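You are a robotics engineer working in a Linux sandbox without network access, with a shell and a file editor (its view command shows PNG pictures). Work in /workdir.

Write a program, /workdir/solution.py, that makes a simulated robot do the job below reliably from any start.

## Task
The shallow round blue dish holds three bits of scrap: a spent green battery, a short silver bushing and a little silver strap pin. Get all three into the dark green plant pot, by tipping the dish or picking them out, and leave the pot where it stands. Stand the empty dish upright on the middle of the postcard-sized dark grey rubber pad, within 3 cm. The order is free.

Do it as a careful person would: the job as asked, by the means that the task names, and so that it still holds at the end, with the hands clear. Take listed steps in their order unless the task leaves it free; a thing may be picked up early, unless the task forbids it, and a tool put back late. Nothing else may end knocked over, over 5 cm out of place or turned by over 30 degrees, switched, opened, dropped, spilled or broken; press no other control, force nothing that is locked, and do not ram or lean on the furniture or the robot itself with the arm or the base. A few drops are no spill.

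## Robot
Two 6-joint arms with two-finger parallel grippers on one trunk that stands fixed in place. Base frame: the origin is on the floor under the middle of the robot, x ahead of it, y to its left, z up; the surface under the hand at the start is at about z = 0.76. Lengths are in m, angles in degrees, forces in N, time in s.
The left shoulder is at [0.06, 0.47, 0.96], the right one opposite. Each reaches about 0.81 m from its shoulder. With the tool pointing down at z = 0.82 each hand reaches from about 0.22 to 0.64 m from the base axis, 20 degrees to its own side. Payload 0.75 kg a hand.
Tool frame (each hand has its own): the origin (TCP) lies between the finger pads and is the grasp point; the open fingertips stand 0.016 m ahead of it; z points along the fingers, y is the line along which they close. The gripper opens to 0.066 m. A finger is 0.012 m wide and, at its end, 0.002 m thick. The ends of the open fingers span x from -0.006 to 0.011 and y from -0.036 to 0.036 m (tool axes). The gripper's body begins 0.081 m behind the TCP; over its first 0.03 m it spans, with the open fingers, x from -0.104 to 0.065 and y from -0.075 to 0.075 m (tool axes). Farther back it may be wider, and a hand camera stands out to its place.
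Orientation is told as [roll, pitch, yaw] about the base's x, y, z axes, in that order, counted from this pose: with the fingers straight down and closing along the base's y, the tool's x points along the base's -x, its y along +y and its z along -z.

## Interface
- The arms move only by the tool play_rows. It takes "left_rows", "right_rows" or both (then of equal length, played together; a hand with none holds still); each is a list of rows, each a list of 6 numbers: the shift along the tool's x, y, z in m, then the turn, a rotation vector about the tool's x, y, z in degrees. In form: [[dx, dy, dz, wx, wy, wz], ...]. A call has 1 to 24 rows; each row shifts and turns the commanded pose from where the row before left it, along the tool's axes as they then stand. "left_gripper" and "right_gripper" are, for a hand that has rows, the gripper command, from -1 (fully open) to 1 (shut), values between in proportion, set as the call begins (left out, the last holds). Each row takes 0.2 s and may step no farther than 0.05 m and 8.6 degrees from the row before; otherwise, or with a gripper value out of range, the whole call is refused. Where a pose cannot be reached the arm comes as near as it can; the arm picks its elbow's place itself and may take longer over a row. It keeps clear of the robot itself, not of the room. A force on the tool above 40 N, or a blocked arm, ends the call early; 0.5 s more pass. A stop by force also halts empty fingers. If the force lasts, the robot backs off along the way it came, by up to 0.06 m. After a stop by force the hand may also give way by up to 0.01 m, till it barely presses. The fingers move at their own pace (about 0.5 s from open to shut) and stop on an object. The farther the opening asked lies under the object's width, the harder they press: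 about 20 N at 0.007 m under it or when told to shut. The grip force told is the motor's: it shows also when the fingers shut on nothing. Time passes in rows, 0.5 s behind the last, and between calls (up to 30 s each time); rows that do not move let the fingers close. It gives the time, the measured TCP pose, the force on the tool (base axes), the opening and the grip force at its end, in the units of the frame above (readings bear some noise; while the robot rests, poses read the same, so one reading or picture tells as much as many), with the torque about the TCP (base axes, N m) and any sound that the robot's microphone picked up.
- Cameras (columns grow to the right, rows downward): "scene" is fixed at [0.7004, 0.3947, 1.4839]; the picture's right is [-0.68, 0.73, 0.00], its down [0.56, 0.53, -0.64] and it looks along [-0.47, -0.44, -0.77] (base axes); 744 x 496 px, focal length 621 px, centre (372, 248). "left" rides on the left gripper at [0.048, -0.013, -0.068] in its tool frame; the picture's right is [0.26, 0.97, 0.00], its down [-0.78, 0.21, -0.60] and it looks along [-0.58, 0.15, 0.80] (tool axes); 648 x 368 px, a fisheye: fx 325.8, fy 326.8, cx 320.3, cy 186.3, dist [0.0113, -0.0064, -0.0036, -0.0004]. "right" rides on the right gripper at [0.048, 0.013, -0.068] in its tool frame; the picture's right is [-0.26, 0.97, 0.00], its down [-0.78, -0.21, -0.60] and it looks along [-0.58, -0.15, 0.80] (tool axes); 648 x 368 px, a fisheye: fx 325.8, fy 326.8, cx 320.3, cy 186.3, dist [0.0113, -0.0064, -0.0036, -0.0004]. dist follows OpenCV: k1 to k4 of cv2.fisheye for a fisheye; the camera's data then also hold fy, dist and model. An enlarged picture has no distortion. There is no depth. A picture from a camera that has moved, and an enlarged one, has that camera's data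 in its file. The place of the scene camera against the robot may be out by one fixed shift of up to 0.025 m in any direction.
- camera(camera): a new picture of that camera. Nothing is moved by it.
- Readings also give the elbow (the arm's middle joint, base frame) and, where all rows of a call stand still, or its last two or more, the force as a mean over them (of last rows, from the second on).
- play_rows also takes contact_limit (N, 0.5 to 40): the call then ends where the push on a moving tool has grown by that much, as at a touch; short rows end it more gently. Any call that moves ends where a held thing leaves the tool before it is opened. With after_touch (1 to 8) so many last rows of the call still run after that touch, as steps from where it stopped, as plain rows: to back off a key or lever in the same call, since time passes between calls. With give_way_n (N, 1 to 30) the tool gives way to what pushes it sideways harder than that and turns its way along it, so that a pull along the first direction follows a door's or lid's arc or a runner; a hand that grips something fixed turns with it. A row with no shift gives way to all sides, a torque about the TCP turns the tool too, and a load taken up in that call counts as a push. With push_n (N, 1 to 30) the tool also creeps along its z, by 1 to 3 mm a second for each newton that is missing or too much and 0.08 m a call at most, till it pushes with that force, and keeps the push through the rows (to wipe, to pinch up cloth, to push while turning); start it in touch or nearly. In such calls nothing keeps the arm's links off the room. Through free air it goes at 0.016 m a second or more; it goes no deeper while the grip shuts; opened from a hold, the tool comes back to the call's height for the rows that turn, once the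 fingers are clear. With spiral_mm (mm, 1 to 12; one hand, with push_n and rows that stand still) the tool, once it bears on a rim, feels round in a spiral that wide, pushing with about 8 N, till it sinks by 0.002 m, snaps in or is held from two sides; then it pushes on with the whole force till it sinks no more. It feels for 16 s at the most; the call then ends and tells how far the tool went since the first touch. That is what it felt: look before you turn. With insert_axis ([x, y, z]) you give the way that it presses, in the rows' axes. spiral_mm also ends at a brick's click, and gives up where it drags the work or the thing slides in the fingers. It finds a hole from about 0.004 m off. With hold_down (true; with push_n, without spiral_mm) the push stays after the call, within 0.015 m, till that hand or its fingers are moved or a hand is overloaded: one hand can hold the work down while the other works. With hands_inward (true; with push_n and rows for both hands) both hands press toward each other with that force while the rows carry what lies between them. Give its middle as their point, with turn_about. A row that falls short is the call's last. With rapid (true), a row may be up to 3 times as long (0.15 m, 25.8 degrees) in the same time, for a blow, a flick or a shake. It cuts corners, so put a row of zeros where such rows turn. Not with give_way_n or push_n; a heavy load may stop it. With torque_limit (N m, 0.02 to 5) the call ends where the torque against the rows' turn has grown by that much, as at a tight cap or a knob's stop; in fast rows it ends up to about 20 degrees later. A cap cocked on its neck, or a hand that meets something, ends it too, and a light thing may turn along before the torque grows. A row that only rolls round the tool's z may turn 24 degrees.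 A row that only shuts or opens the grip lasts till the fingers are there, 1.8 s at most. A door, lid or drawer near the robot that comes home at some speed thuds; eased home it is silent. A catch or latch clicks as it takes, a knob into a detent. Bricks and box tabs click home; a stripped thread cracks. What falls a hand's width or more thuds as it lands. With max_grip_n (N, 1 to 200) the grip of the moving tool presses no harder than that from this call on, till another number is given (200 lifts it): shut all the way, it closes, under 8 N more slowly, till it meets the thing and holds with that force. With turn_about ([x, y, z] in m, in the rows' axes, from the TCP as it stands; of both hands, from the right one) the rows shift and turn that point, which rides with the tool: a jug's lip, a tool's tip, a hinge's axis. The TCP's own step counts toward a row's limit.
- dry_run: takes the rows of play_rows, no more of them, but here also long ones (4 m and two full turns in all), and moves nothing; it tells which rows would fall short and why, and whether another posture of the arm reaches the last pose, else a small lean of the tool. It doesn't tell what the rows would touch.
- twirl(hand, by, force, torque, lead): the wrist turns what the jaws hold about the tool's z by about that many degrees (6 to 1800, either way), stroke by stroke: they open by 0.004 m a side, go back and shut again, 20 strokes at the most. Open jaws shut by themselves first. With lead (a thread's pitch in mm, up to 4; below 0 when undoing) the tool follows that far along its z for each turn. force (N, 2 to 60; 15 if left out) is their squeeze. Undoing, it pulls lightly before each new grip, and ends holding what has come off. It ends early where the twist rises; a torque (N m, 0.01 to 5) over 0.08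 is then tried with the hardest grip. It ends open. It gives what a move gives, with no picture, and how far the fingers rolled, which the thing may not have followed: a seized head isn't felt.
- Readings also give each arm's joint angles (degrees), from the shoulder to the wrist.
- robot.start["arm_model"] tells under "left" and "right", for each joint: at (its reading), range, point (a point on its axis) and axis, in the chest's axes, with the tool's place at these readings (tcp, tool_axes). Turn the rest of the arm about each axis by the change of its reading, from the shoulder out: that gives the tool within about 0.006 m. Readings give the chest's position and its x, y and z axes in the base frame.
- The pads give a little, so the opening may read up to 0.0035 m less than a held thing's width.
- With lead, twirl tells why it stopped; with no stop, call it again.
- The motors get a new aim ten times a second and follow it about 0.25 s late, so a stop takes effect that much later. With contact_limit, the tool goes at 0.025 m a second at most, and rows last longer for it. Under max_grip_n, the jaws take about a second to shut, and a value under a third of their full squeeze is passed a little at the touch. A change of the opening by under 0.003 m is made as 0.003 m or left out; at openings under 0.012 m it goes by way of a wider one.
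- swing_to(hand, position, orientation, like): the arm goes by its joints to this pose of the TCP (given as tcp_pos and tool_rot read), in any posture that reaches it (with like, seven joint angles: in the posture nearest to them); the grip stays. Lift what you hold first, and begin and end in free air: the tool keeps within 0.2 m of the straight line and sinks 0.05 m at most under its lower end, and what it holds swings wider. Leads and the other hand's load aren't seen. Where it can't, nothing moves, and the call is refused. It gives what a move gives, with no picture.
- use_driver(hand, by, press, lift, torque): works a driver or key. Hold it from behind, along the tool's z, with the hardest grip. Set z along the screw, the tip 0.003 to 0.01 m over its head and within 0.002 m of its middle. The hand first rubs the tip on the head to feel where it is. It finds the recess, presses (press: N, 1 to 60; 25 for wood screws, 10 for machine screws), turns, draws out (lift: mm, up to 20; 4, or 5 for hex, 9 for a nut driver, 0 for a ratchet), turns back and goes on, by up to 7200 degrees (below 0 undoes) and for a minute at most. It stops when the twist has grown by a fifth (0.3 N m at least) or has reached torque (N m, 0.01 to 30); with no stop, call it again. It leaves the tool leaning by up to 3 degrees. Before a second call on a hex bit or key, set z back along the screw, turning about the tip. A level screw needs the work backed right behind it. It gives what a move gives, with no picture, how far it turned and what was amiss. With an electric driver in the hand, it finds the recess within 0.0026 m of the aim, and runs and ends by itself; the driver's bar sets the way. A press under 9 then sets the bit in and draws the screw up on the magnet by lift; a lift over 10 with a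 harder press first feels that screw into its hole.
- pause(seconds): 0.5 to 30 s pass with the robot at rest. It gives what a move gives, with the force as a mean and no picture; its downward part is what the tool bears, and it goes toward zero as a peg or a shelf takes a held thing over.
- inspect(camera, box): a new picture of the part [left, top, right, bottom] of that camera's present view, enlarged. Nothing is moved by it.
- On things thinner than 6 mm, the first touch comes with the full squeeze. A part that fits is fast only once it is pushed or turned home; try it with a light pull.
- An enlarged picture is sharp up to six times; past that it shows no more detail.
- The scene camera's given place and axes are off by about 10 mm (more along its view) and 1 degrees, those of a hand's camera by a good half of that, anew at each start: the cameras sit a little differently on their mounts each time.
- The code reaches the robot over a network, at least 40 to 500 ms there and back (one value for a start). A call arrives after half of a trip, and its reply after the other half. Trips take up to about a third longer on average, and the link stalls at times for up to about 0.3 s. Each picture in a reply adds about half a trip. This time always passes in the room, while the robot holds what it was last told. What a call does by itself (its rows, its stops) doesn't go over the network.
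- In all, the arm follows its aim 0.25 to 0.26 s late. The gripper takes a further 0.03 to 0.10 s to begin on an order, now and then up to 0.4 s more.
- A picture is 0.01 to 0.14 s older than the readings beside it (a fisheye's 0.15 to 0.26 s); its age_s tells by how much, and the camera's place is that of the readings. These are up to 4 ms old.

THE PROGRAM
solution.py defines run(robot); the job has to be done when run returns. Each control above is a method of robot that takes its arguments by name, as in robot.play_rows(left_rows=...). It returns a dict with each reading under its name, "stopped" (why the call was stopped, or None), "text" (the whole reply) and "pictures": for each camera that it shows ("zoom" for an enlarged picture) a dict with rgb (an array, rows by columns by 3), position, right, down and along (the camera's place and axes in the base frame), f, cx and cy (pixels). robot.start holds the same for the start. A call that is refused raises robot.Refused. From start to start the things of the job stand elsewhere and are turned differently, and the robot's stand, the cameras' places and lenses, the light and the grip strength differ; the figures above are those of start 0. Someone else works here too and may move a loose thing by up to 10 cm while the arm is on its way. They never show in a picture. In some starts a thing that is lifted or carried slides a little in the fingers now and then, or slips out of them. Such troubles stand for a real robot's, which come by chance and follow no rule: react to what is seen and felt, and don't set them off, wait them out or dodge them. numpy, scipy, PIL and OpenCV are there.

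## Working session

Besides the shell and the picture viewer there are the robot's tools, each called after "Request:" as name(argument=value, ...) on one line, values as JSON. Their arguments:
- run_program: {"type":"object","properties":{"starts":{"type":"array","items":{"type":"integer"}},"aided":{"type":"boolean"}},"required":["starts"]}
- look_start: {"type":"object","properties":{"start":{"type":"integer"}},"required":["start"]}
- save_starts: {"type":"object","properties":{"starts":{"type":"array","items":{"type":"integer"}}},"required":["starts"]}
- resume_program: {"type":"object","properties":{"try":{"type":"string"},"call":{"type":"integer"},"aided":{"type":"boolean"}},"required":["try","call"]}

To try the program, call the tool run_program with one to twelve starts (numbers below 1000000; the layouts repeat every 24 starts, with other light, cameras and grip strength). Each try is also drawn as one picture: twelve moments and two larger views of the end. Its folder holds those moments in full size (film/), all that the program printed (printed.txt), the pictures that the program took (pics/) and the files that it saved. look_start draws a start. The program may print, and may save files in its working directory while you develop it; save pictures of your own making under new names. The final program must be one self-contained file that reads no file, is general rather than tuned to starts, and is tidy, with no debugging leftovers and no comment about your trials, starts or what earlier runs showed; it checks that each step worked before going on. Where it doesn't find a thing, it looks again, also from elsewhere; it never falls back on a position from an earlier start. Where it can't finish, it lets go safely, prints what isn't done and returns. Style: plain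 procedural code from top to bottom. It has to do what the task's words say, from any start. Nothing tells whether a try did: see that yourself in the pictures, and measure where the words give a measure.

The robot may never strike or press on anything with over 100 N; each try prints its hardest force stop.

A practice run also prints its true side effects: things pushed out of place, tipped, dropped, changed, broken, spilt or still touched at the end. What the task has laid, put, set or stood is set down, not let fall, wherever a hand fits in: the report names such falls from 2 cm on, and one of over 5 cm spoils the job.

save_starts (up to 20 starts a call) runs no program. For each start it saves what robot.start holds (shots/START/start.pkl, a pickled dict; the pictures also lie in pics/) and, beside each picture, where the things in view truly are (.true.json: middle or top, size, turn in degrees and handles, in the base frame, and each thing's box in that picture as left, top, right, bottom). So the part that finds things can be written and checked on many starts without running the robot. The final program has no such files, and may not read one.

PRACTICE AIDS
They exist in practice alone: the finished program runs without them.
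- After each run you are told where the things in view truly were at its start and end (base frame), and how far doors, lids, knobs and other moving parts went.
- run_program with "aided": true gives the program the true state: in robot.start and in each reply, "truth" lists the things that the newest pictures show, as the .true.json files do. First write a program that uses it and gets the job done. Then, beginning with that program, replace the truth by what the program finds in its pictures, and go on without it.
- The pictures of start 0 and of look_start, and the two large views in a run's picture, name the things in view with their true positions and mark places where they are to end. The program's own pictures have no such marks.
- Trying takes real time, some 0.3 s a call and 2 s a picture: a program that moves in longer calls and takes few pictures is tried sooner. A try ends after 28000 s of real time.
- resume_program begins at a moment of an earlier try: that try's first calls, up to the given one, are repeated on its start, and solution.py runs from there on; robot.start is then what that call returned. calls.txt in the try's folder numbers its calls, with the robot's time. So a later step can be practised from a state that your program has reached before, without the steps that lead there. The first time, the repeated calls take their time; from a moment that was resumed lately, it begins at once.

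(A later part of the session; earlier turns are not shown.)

View /workdir/dev/a.png

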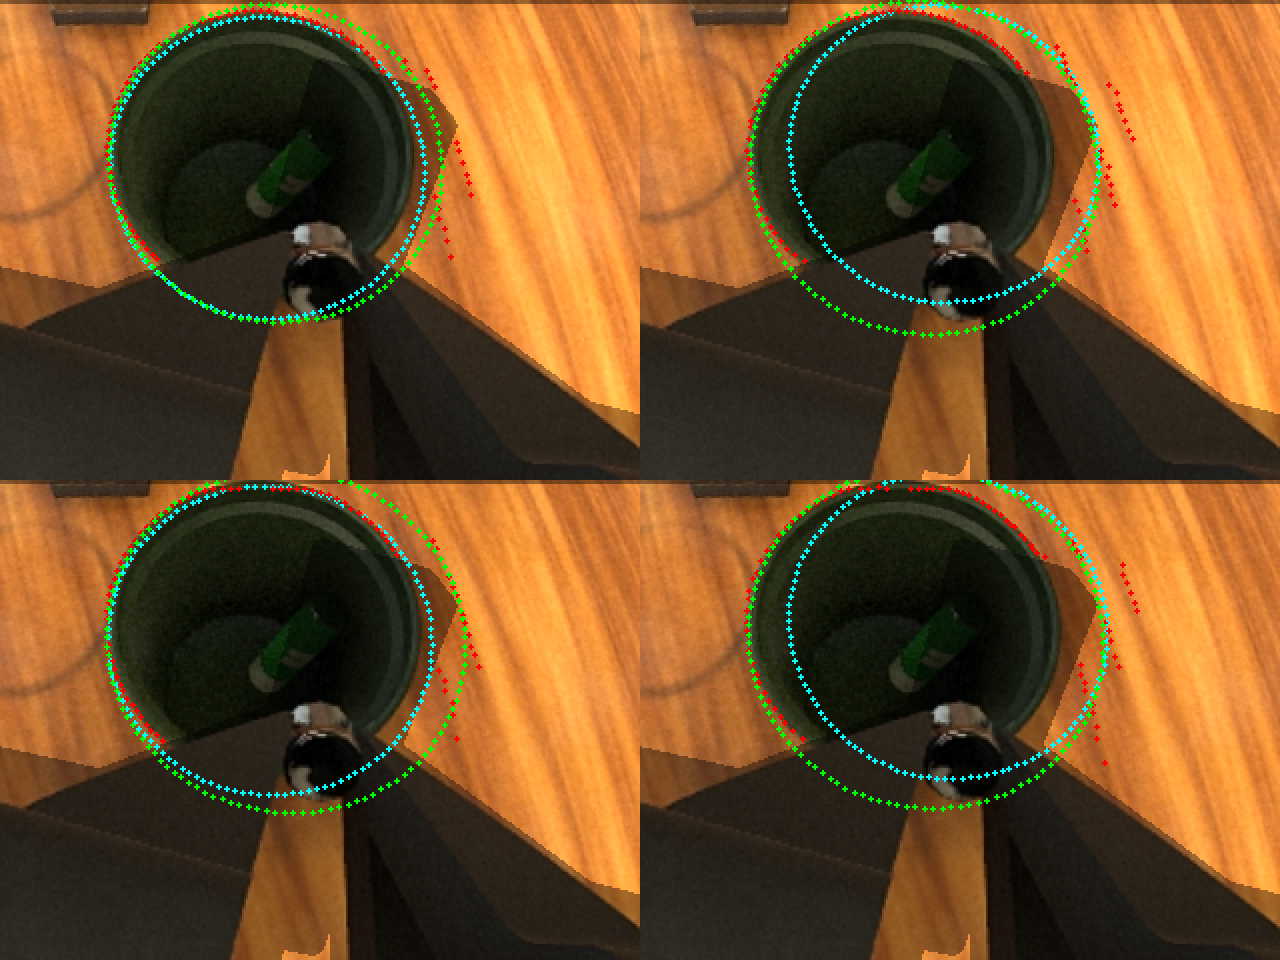

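```bash
cd /workdir && cat build.sh && wc -l src/*.py && cat src/1_head.py && cat src/2_vision.py
```

```text
#!/bin/bash
# build.sh [dev [True]]
cd /workdir
cat src/*.py > solution.py
if [ "$1" = dev ]; then echo "TRUE_BITS = ${2:-False}" >> solution.py; cat dev/hook.py $3 >> solution.py; fi
python -c "import ast;ast.parse(open('solution.py').read())" && wc -l solution.py
  111 src/1_head.py
  258 src/2_vision.py
  108 src/3_bits.py
  195 src/4_motion.py
  473 src/5_job.py
 1145 total
"""Empty the blue dish into the plant pot, bit by bit, and stand the dish on the rubber pad.

The scene camera tells roughly where dish, pot and pad stand. Every grasp and every release is then
aimed with the hand's own camera, relative to the fingertips that it sees, because the arm's readings
are too loose for things of a centimetre. Lengths are in m and angles in degrees. A pose is the point
between the fingertips together with the tool's axes. The place of dish or pot is the middle of its rim.
"""
from contextlib import suppress
from itertools import product

import cv2
import numpy as np
from scipy.ndimage import gaussian_filter1d, map_coordinates
from scipy.spatial.transform import Rotation

HANDS = ("left", "right")
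UP = np.array([0.0, 0.0, 1.0])
TABLE_Z = 0.76
ZONE = (0.16, 0.72, -0.42, 0.48)         # x and y range of the bench that the hands can work on
BITS = 3
ROLL_REACH = 0.2                         # how far a bit may roll once it has slipped out of the fingers

# Round things: (radius, depth under the rim) of rings on their outline, the rim first.
DISH = {"rings": [(0.045, 0.0)], "height": 0.0235}
POT = {"rings": [(0.0417, 0.0), (0.0412, 0.012), (0.0323, 0.085)], "height": 0.085}
DISH_DEPTH = 0.0168                      # from the rim down to the floor inside
DISH_FLOOR_RADIUS = 0.033
FOOT_RADIUS = 0.036                      # covers the foot of either
DISH_WALL_LEAN = 30.0
PAD_SIZE = (0.16, 0.092, 0.002)
BATTERY_LENGTH, BIT_RADIUS = 0.05, 0.007
SURE_GLITTER, FAINT_GLITTER = 0.25, 0.12  # a lamp's glint in the glaze can pass for a faint bit

# The hand, in tool axes. A finger's y counts outward from its gripping face.
TIP = np.array([0.0027, 0.0, 0.0155])
FINGER_OUTLINE = np.array([[0.0163, 0.0179, -0.025], [0.0074, 0.0025, 0.0155], [0.0074, 0.0, 0.0155],
                           [-0.0020, 0.0, 0.0155], [-0.0158, 0.0036, -0.025]])
FINGER = np.vstack([FINGER_OUTLINE[2] + (FINGER_OUTLINE - FINGER_OUTLINE[2]) * part for part in (0.3, 0.65, 1.0, 1.3)]
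                   + [FINGER_OUTLINE[1:4]])
KNUCKLE = np.array(list(product((-0.024, 0.021), (0.004, 0.036), (-0.034, -0.06))))
BODY = np.array([*product(np.linspace(-0.104, 0.065, 11), np.linspace(-0.075, 0.075, 9), [-0.081]),
                 *product((0.035, 0.065), (-0.03, 0.0, 0.03), [-0.06])])
SIGHT = np.linspace([0.012, 0.0, 0.0], [0.036, 0.0, -0.045], 3)  # between the fingertips and the camera
FULL_OPENING = 0.066

# The arms. Their joints turn about z, y, y, z, y, z.
SHOULDER = {"left": np.array([0.06, 0.47, 0.96]), "right": np.array([0.06, -0.47, 0.96])}
UPPER_ARM, FOREARM, WRIST_TO_TIP = 0.306, 0.3, TIP + [0.0, 0.0, 0.2]
BASE_FRONT, BASE_TOP = 0.15, 0.833       # the robot's own base plate
# By how much friction leaves each joint behind its command when it turns down and when it turns up.
# The shoulder's share is per metre of reach. What is left over is learnt as a bias while the arm moves.
SLACK = np.array([[-0.12, -3.5, 0.0, -0.15, -0.4, -0.1], [0.12, 0.6, 0.65, 0.15, 0.1, 0.1]])

TRAVEL_Z, VIEW_Z, CLEAR_Z = 0.915, 0.895, 0.86  # heights of the fingertips
PICK_OPENING, RIM_OPENING = 0.025, 0.026
PICK_HEIGHT = 0.004                      # of the fingertips over what a bit lies on
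CARRY_HEIGHT = 0.03
AWKWARD, OUT_OF_REACH, HOPELESS = 8.0, 14.0, 35.0  # as the cost of a plan


# ---------------------------------------------------------------- geometry

def about_z(angle):
    c, s = np.cos(np.radians(angle)), np.sin(np.radians(angle))
    return np.array([[c, -s, 0.0], [s, c, 0.0], [0.0, 0.0, 1.0]])


def about_y(angle):
    return np.roll(about_z(angle), -1, (0, 1))


def about_x(angle):
    return np.roll(about_z(angle), 1, (0, 1))


def tool_axes(heading, pitch=0.0, roll=0.0):
    """Fingers down with the camera's side toward the heading, then pitched that way and rolled."""
    return about_z(heading) @ about_x(180) @ about_y(pitch) @ about_x(roll)


def rise_of(axes):
    """The way back along the fingers that gains one unit of height."""
    return axes[:, 2] / axes[2, 2]


def bearing(vector):
    return np.degrees(np.arctan2(vector[1], vector[0]))


def apart(a, b):
    """Level distance."""
    return np.linalg.norm((np.asarray(a) - b)[..., :2], axis=-1)


def ramp(value, zero, one):
    """0 at the one value, 1 at the other, and in proportion between them."""
    return np.clip((value - zero) / (one - zero), 0.0, 1.0)


def circle(radius, count=72):
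    angle = np.linspace(0, 2 * np.pi, count, endpoint=False)
    return radius * np.stack([np.cos(angle), np.sin(angle), 0 * angle], 1)


def zone_around(place, reach):
    return place[0] - reach, place[0] + reach, place[1] - reach, place[1] + reach


def cheapest(options):
    """Of tuples that begin with a cost, the one with the least."""
    return min(options, key=lambda option: option[0])
# ---------------------------------------------------------------- pictures

def axes_of(pic):
    return np.array([pic["right"], pic["down"], pic["along"]], float)


def project(pic, points):
    """Pixels at which the points show."""
    c = (np.asarray(points, float) - pic["position"]) @ axes_of(pic).T
    if pic.get("model") == "fisheye":
        off_axis = np.hypot(c[..., 0], c[..., 1]) + 1e-12
        angle = np.arctan2(off_axis, c[..., 2])
        scale = angle * np.polyval([*pic["dist"][::-1], 1.0], np.minimum(angle, 1.4) ** 2) / off_axis
    else:
        scale = 1.0 / np.maximum(c[..., 2], 1e-3)
    return np.stack([pic["cx"] + pic["f"] * scale * c[..., 0],
                     pic["cy"] + pic.get("fy", pic["f"]) * scale * c[..., 1]], -1)


def moved_camera(pic, rotation, shift):
    """The same picture with its camera turned about the origin and then shifted."""
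    turned = {key: rotation @ pic[key] for key in ("right", "down", "along")}
    return {**pic, **turned, "position": rotation @ pic["position"] + shift}


def prepared(pic):
    """Adds what the finders need: how wood-coloured each pixel is, and which pixels may be used."""
    rgb = cv2.GaussianBlur(pic["rgb"].astype(np.float32), (0, 0), 0.7)
    warmth = 2 * rgb[..., 0] - rgb[..., 1] - rgb[..., 2]
    usable = np.zeros(warmth.shape, np.float32)
    usable[2:-2, 2:-2] = 1
    return {**pic, "smooth": rgb, "warmth": warmth / max(np.percentile(warmth, 85), 60.0), "usable": usable}


def masked(pic, bodies, margin):
    """The picture without the pixels that the convex bodies (arrays of points) cover, and a margin round them."""
    usable = pic["usable"].copy()
    for points in bodies:
        hull = cv2.convexHull(np.round(project(pic, points)).astype(np.int32))
        cv2.fillConvexPoly(usable, hull, 0)
        cv2.polylines(usable, [hull], True, 0, 2 * margin)
    return {**pic, "usable": usable}


def sample(field, pixels):
    return map_coordinates(field, [pixels[..., 1], pixels[..., 0]], order=1, cval=0.0)


def top_view(pic, zone, z, cell):
    """The picture as it lies on the level plane z: colours, usable cells and each cell's place."""
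    x, y = np.meshgrid(np.arange(zone[0], zone[1], cell), np.arange(zone[2], zone[3], cell), indexing="ij")
    places = np.stack([x, y, np.full_like(x, z)], -1)
    pixels = project(pic, places).astype(np.float32)
    rgb = cv2.remap(pic["smooth"], pixels, None, cv2.INTER_LINEAR)
    return rgb, cv2.remap(pic["usable"], pixels, None, cv2.INTER_LINEAR) > 0.99, places


def likeness(rgb, name):
    """From 0 to 1, how well each colour suits the named thing."""
    r, g, b = rgb[..., 0], rgb[..., 1], rgb[..., 2]
    total = r + g + b + 20
    if name == "dish":
        return ramp((g + b - 2 * r) / total, -0.04, 0.06) * ramp((b - g) / total, -0.09, -0.04) * ramp(total, 70, 120)
    if name == "pot":
        return ramp((g - b) / total, 0.03, 0.08) * ramp((r - g) / total, 0.07, 0.01) * ramp(total, 300, 220)
    if name == "battery":
        return ramp((g - np.maximum(r, b)) / total, 0.05, 0.12)
    grey = ramp(np.abs(r - b) / total, 0.17, 0.11) * ramp((g - (r + b) / 2) / total, 0.05, 0.025)
    return grey * ramp(total, 480, 380)


def edges_along(pic, pixels, normals, reach):
    """The strongest step from a thing out to something warmer, within reach of each pixel along its normal.

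    Where the picture tells which pixels are the thing's own, steps that begin on them are preferred.
    """
    offsets = np.arange(-reach - 2, reach + 2.01, 0.5)
    line = pixels[:, None] + normals[:, None] * offsets[None, :, None]
    slope = 10 * gaussian_filter1d(sample(pic["warmth"], line), 2.0, axis=1, order=1)
    slope *= gaussian_filter1d(sample(pic["usable"], line), 2.0, axis=1) > 0.97
    favour = 0.1 + sample(pic["own"], line - 3 * normals[:, None]) if "own" in pic else 1.0
    crest = slope >= np.maximum(np.roll(slope, 1, 1), np.roll(slope, -1, 1))
    row, peak = np.arange(len(line)), np.argmax((slope * favour * (crest + 0.3))[:, 4:-4], axis=1) + 4
    before, at, after = slope[row, peak - 1], slope[row, peak], slope[row, peak + 1]
    between = np.clip(0.5 * (before - after) / np.minimum(before - 2 * at + after, -1e-9), -1, 1)
    return pixels + normals * (offsets[peak] + 0.5 * between)[:, None], at > 0.12


def fit_outline(pic, outline, guess, spread, reach):
    """Fits a model's parameters so that its outline lies on the picture's edges.

    outline(parameters) gives a function from parameters to pixels, and the outward normals there.
    Returns the parameters, the share of the outline that is in view, and the share of that on an edge.
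    """
    guess, spread = np.array(guess, float), np.array(spread, float)
    now = guess.copy()
    for window in (reach, reach, max(reach / 2, 4), max(reach / 4, 3), 3):
        pixels_at, normals = outline(now)
        edges, found = edges_along(pic, pixels_at(now), normals, window)
        for tolerance in (window, window / 2, window / 4, window / 4):
            pixels = pixels_at(now)
            miss = ((edges - pixels) * normals).sum(1)
            slopes = np.stack([((pixels_at(now + 0.01 * step) - pixels) * normals).sum(1) * 100
                               for step in np.diag(spread)], 1)
            weight = found / (1 + (miss / tolerance) ** 2) ** 2 / 4
            pull = slopes.T @ (weight * miss) - (now - guess) / spread
            now += spread * np.linalg.solve(slopes.T @ (weight[:, None] * slopes) + np.eye(len(now)), pull)
    pixels = pixels_at(now)
    in_view = sample(pic["usable"], pixels) > 0.99
    on_edge = found & in_view & (np.abs(((edges - pixels) * normals).sum(1)) < 1.8)
    return now, in_view.mean(), on_edge.sum() / max(in_view.sum(), 1)


def convex_outline(pic, placed):
    """An outline for fit_outline: the convex hull of the points that placed(parameters) gives."""
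    def outline(parameters):
        pixels = project(pic, placed(parameters))
        corners = cv2.convexHull(pixels.astype(np.float32), returnPoints=False)[:, 0]
        following = np.roll(corners, -1)
        sides = pixels[following] - pixels[corners]
        lengths = np.linalg.norm(sides, axis=1) + 1e-9
        along = np.linspace(0, lengths.sum(), 120, endpoint=False)
        side = np.searchsorted(np.cumsum(lengths), along, side="right")
        part = ((along - (np.cumsum(lengths) - lengths)[side]) / lengths[side])[:, None]

        def pixels_at(other):
            points = placed(other)
            return project(pic, points[corners[side]] * (1 - part) + points[following[side]] * part)
        return pixels_at, (sides[:, ::-1] * [1, -1] / lengths[:, None])[side]
    return outline


# ---------------------------------------------------------------- finding the dish, the pot, the pad and the fingers

def best_places(pic, name, zone, z, shapes):
    """Where a patch of the thing's colour has one of the shapes, best first: [(place, index of the shape)]."""
    rgb, usable, places = top_view(pic, zone, z, 0.003)
    colour, usable = (likeness(rgb, name) * usable).astype(np.float32), usable.astype(np.float32)
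    scores = []
    for shape in shapes:
        around = cv2.dilate(shape, np.ones((9, 9), np.uint8)) - cv2.dilate(shape, np.ones((3, 3), np.uint8))
        share = []
        for mask, least in ((shape, 0.5), (around, 0.3)):
            kernel = mask.astype(np.float32) / mask.sum()
            seen = cv2.filter2D(usable, -1, kernel, borderType=cv2.BORDER_CONSTANT)
            share.append(cv2.filter2D(colour, -1, kernel, borderType=cv2.BORDER_CONSTANT) / np.maximum(seen, least))
        scores.append(share[0] - share[1])
    score, which = np.max(scores, 0), np.argmax(scores, 0)
    found = []
    while len(found) < 3 and score.max() > 0.3:
        cell = np.unravel_index(np.argmax(score), score.shape)
        found.append((places[cell], which[cell]))
        score[np.linalg.norm(places - places[cell], axis=-1) < 0.05] = 0
    return found


def shape_cells():
    """The x and y of the cells in which shapes for best_places are drawn."""
    return np.mgrid[-36:37, -36:37] * 0.003


def on_level(pic, place, z):
    """A place seen by the scene camera, rid of that camera's error along its view."""
    return place - pic["along"] * (place[2] - z) / pic["along"][2]


def round_body(place, name, margin=0.0):
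    """Points whose hull covers the dish or the pot."""
    thing = DISH if name == "dish" else POT
    rim = place + circle(thing["rings"][0][0] + margin, 24)
    return np.vstack([rim, place + circle(FOOT_RADIUS + margin, 24) - thing["height"] * UP])


def find_round(pic, name, near=None):
    """The middle of the dish's or the pot's rim, or None, and how the picture leans against the level.

    A hand may lean by some degrees against its readings, so its picture is set level about the fingertips.
    """
    thing = DISH if name == "dish" else POT
    rings = np.vstack([circle(radius) - depth * UP for radius, depth in thing["rings"]])
    disc = (np.hypot(*shape_cells()) < thing["rings"][0][0]).astype(np.uint8)
    in_hand = "tip" in pic
    pivot = pic["tip"] if in_hand else np.zeros(3)
    spread = [0.02, 0.02, 0.015, 0.05, 0.05] if in_hand else [0.03, 0.03, 0.03, 1e-6, 1e-6]
    z = TABLE_Z + thing["height"]
    if name == "dish":
        pic = {**pic, "own": likeness(pic["smooth"], name)}

    def lean(v):
        return Rotation.from_rotvec([v[3], v[4], 0.0]).as_matrix()

    outline = convex_outline(pic, lambda v: (rings + v[:3] - pivot) @ lean(v).T + pivot)
    zone = ZONE if near is None else zone_around(near, 0.16)
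    guesses = [place for place, _ in best_places(pic, name, zone, z, [disc])] + ([] if near is None else [near])
    best, most = None, 0.0
    for place in guesses:
        reach = 0.013 * pic["f"] / np.linalg.norm(place - pic["position"])
        v, in_view, on_edge = fit_outline(pic, outline, [*place, 0, 0], spread, reach)
        if on_edge > 0.6 and in_view * on_edge > max(most, 0.22):
            best, most = v, in_view * on_edge
            if on_edge > 0.9:
                break
    if best is None:
        return None, np.eye(3)
    return best[:3] if in_hand else on_level(pic, best[:3], z), lean(best)


def find_pad(pic, dish=None):
    """The middle of the pad in a scene picture, or None. What the dish hides of it is left out."""
    if dish is not None:
        pic = masked(pic, [round_body(dish, "dish", 0.003)], 2)
    x, y = shape_cells()
    turns = np.radians(np.arange(0, 180, 10))
    shapes = [((np.abs(x * np.cos(a) + y * np.sin(a)) < PAD_SIZE[0] / 2)
               & (np.abs(y * np.cos(a) - x * np.sin(a)) < PAD_SIZE[1] / 2)).astype(np.uint8) for a in turns]
    corners = np.array([[a * PAD_SIZE[0] / 2, b * PAD_SIZE[1] / 2, 0.0] for a in (-1, 1) for b in (-1, 1)])
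    z = TABLE_Z + PAD_SIZE[2]
    outline = convex_outline(pic, lambda v: corners @ about_z(np.degrees(v[3])).T + v[:3])
    for place, which in best_places(pic, "pad", ZONE, z, shapes):
        reach = 0.012 * pic["f"] / np.linalg.norm(place - pic["position"])
        v, in_view, on_edge = fit_outline(pic, outline, [*place, turns[which]], [0.03, 0.03, 0.03, 0.2], reach)
        if in_view > 0.4 and on_edge > 0.55:
            return on_level(pic, v[:3], z)
    return None


def finger_points(points, opening, side):
    return (points + [0.0, opening / 2, 0.0]) * [1, side, 1]


def fit_mount(pic, opening):
    """By what rotation and shift a hand's camera is off, and the share of the fingers' outline that bears this out.

    The picture's camera has to be given in tool axes.
    """
    points, ahead, sides = [], [], []
    for side in (-1, 1):
        corners = finger_points(FINGER_OUTLINE, opening, side)
        for first, stretch in ((0, (0.1, 0.97, 14)), (2, (0.2, 0.8, 6)), (3, (0.05, 0.7, 12))):
            for part in np.linspace(*stretch):
                points.append(corners[first] + part * (corners[first + 1] - corners[first]))
                ahead.append(points[-1] + 0.01 * (corners[first + 1] - corners[first]))
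                sides.append([-side, side])
    points = np.array(points)
    normals = (project(pic, ahead) - project(pic, points))[:, ::-1] * sides
    normals /= np.linalg.norm(normals, axis=1, keepdims=True)

    shifts = np.mgrid[-9:10, -9:10, -8:9].reshape(3, -1).T * [0.0015, 0.0015, 0.0025] @ axes_of(pic)
    pixels = project(pic, points + shifts[:, None])
    contrast = sample(pic["warmth"], pixels + 4 * normals) - sample(pic["warmth"], pixels - 4 * normals)
    shift = shifts[np.argmax(np.clip(contrast, -0.3, 0.3).mean(1))]

    def pixels_at(v):
        return project(pic, Rotation.from_rotvec(v[3:]).apply(points) + v[:3])

    v, _, on_edge = fit_outline(pic, lambda _: (pixels_at, normals), [*shift, 0, 0, 0], [0.005] * 3 + [0.01] * 3, 8)
    back = Rotation.from_rotvec(-v[3:]).as_matrix()
    return back, -back @ v[:3], on_edge
```

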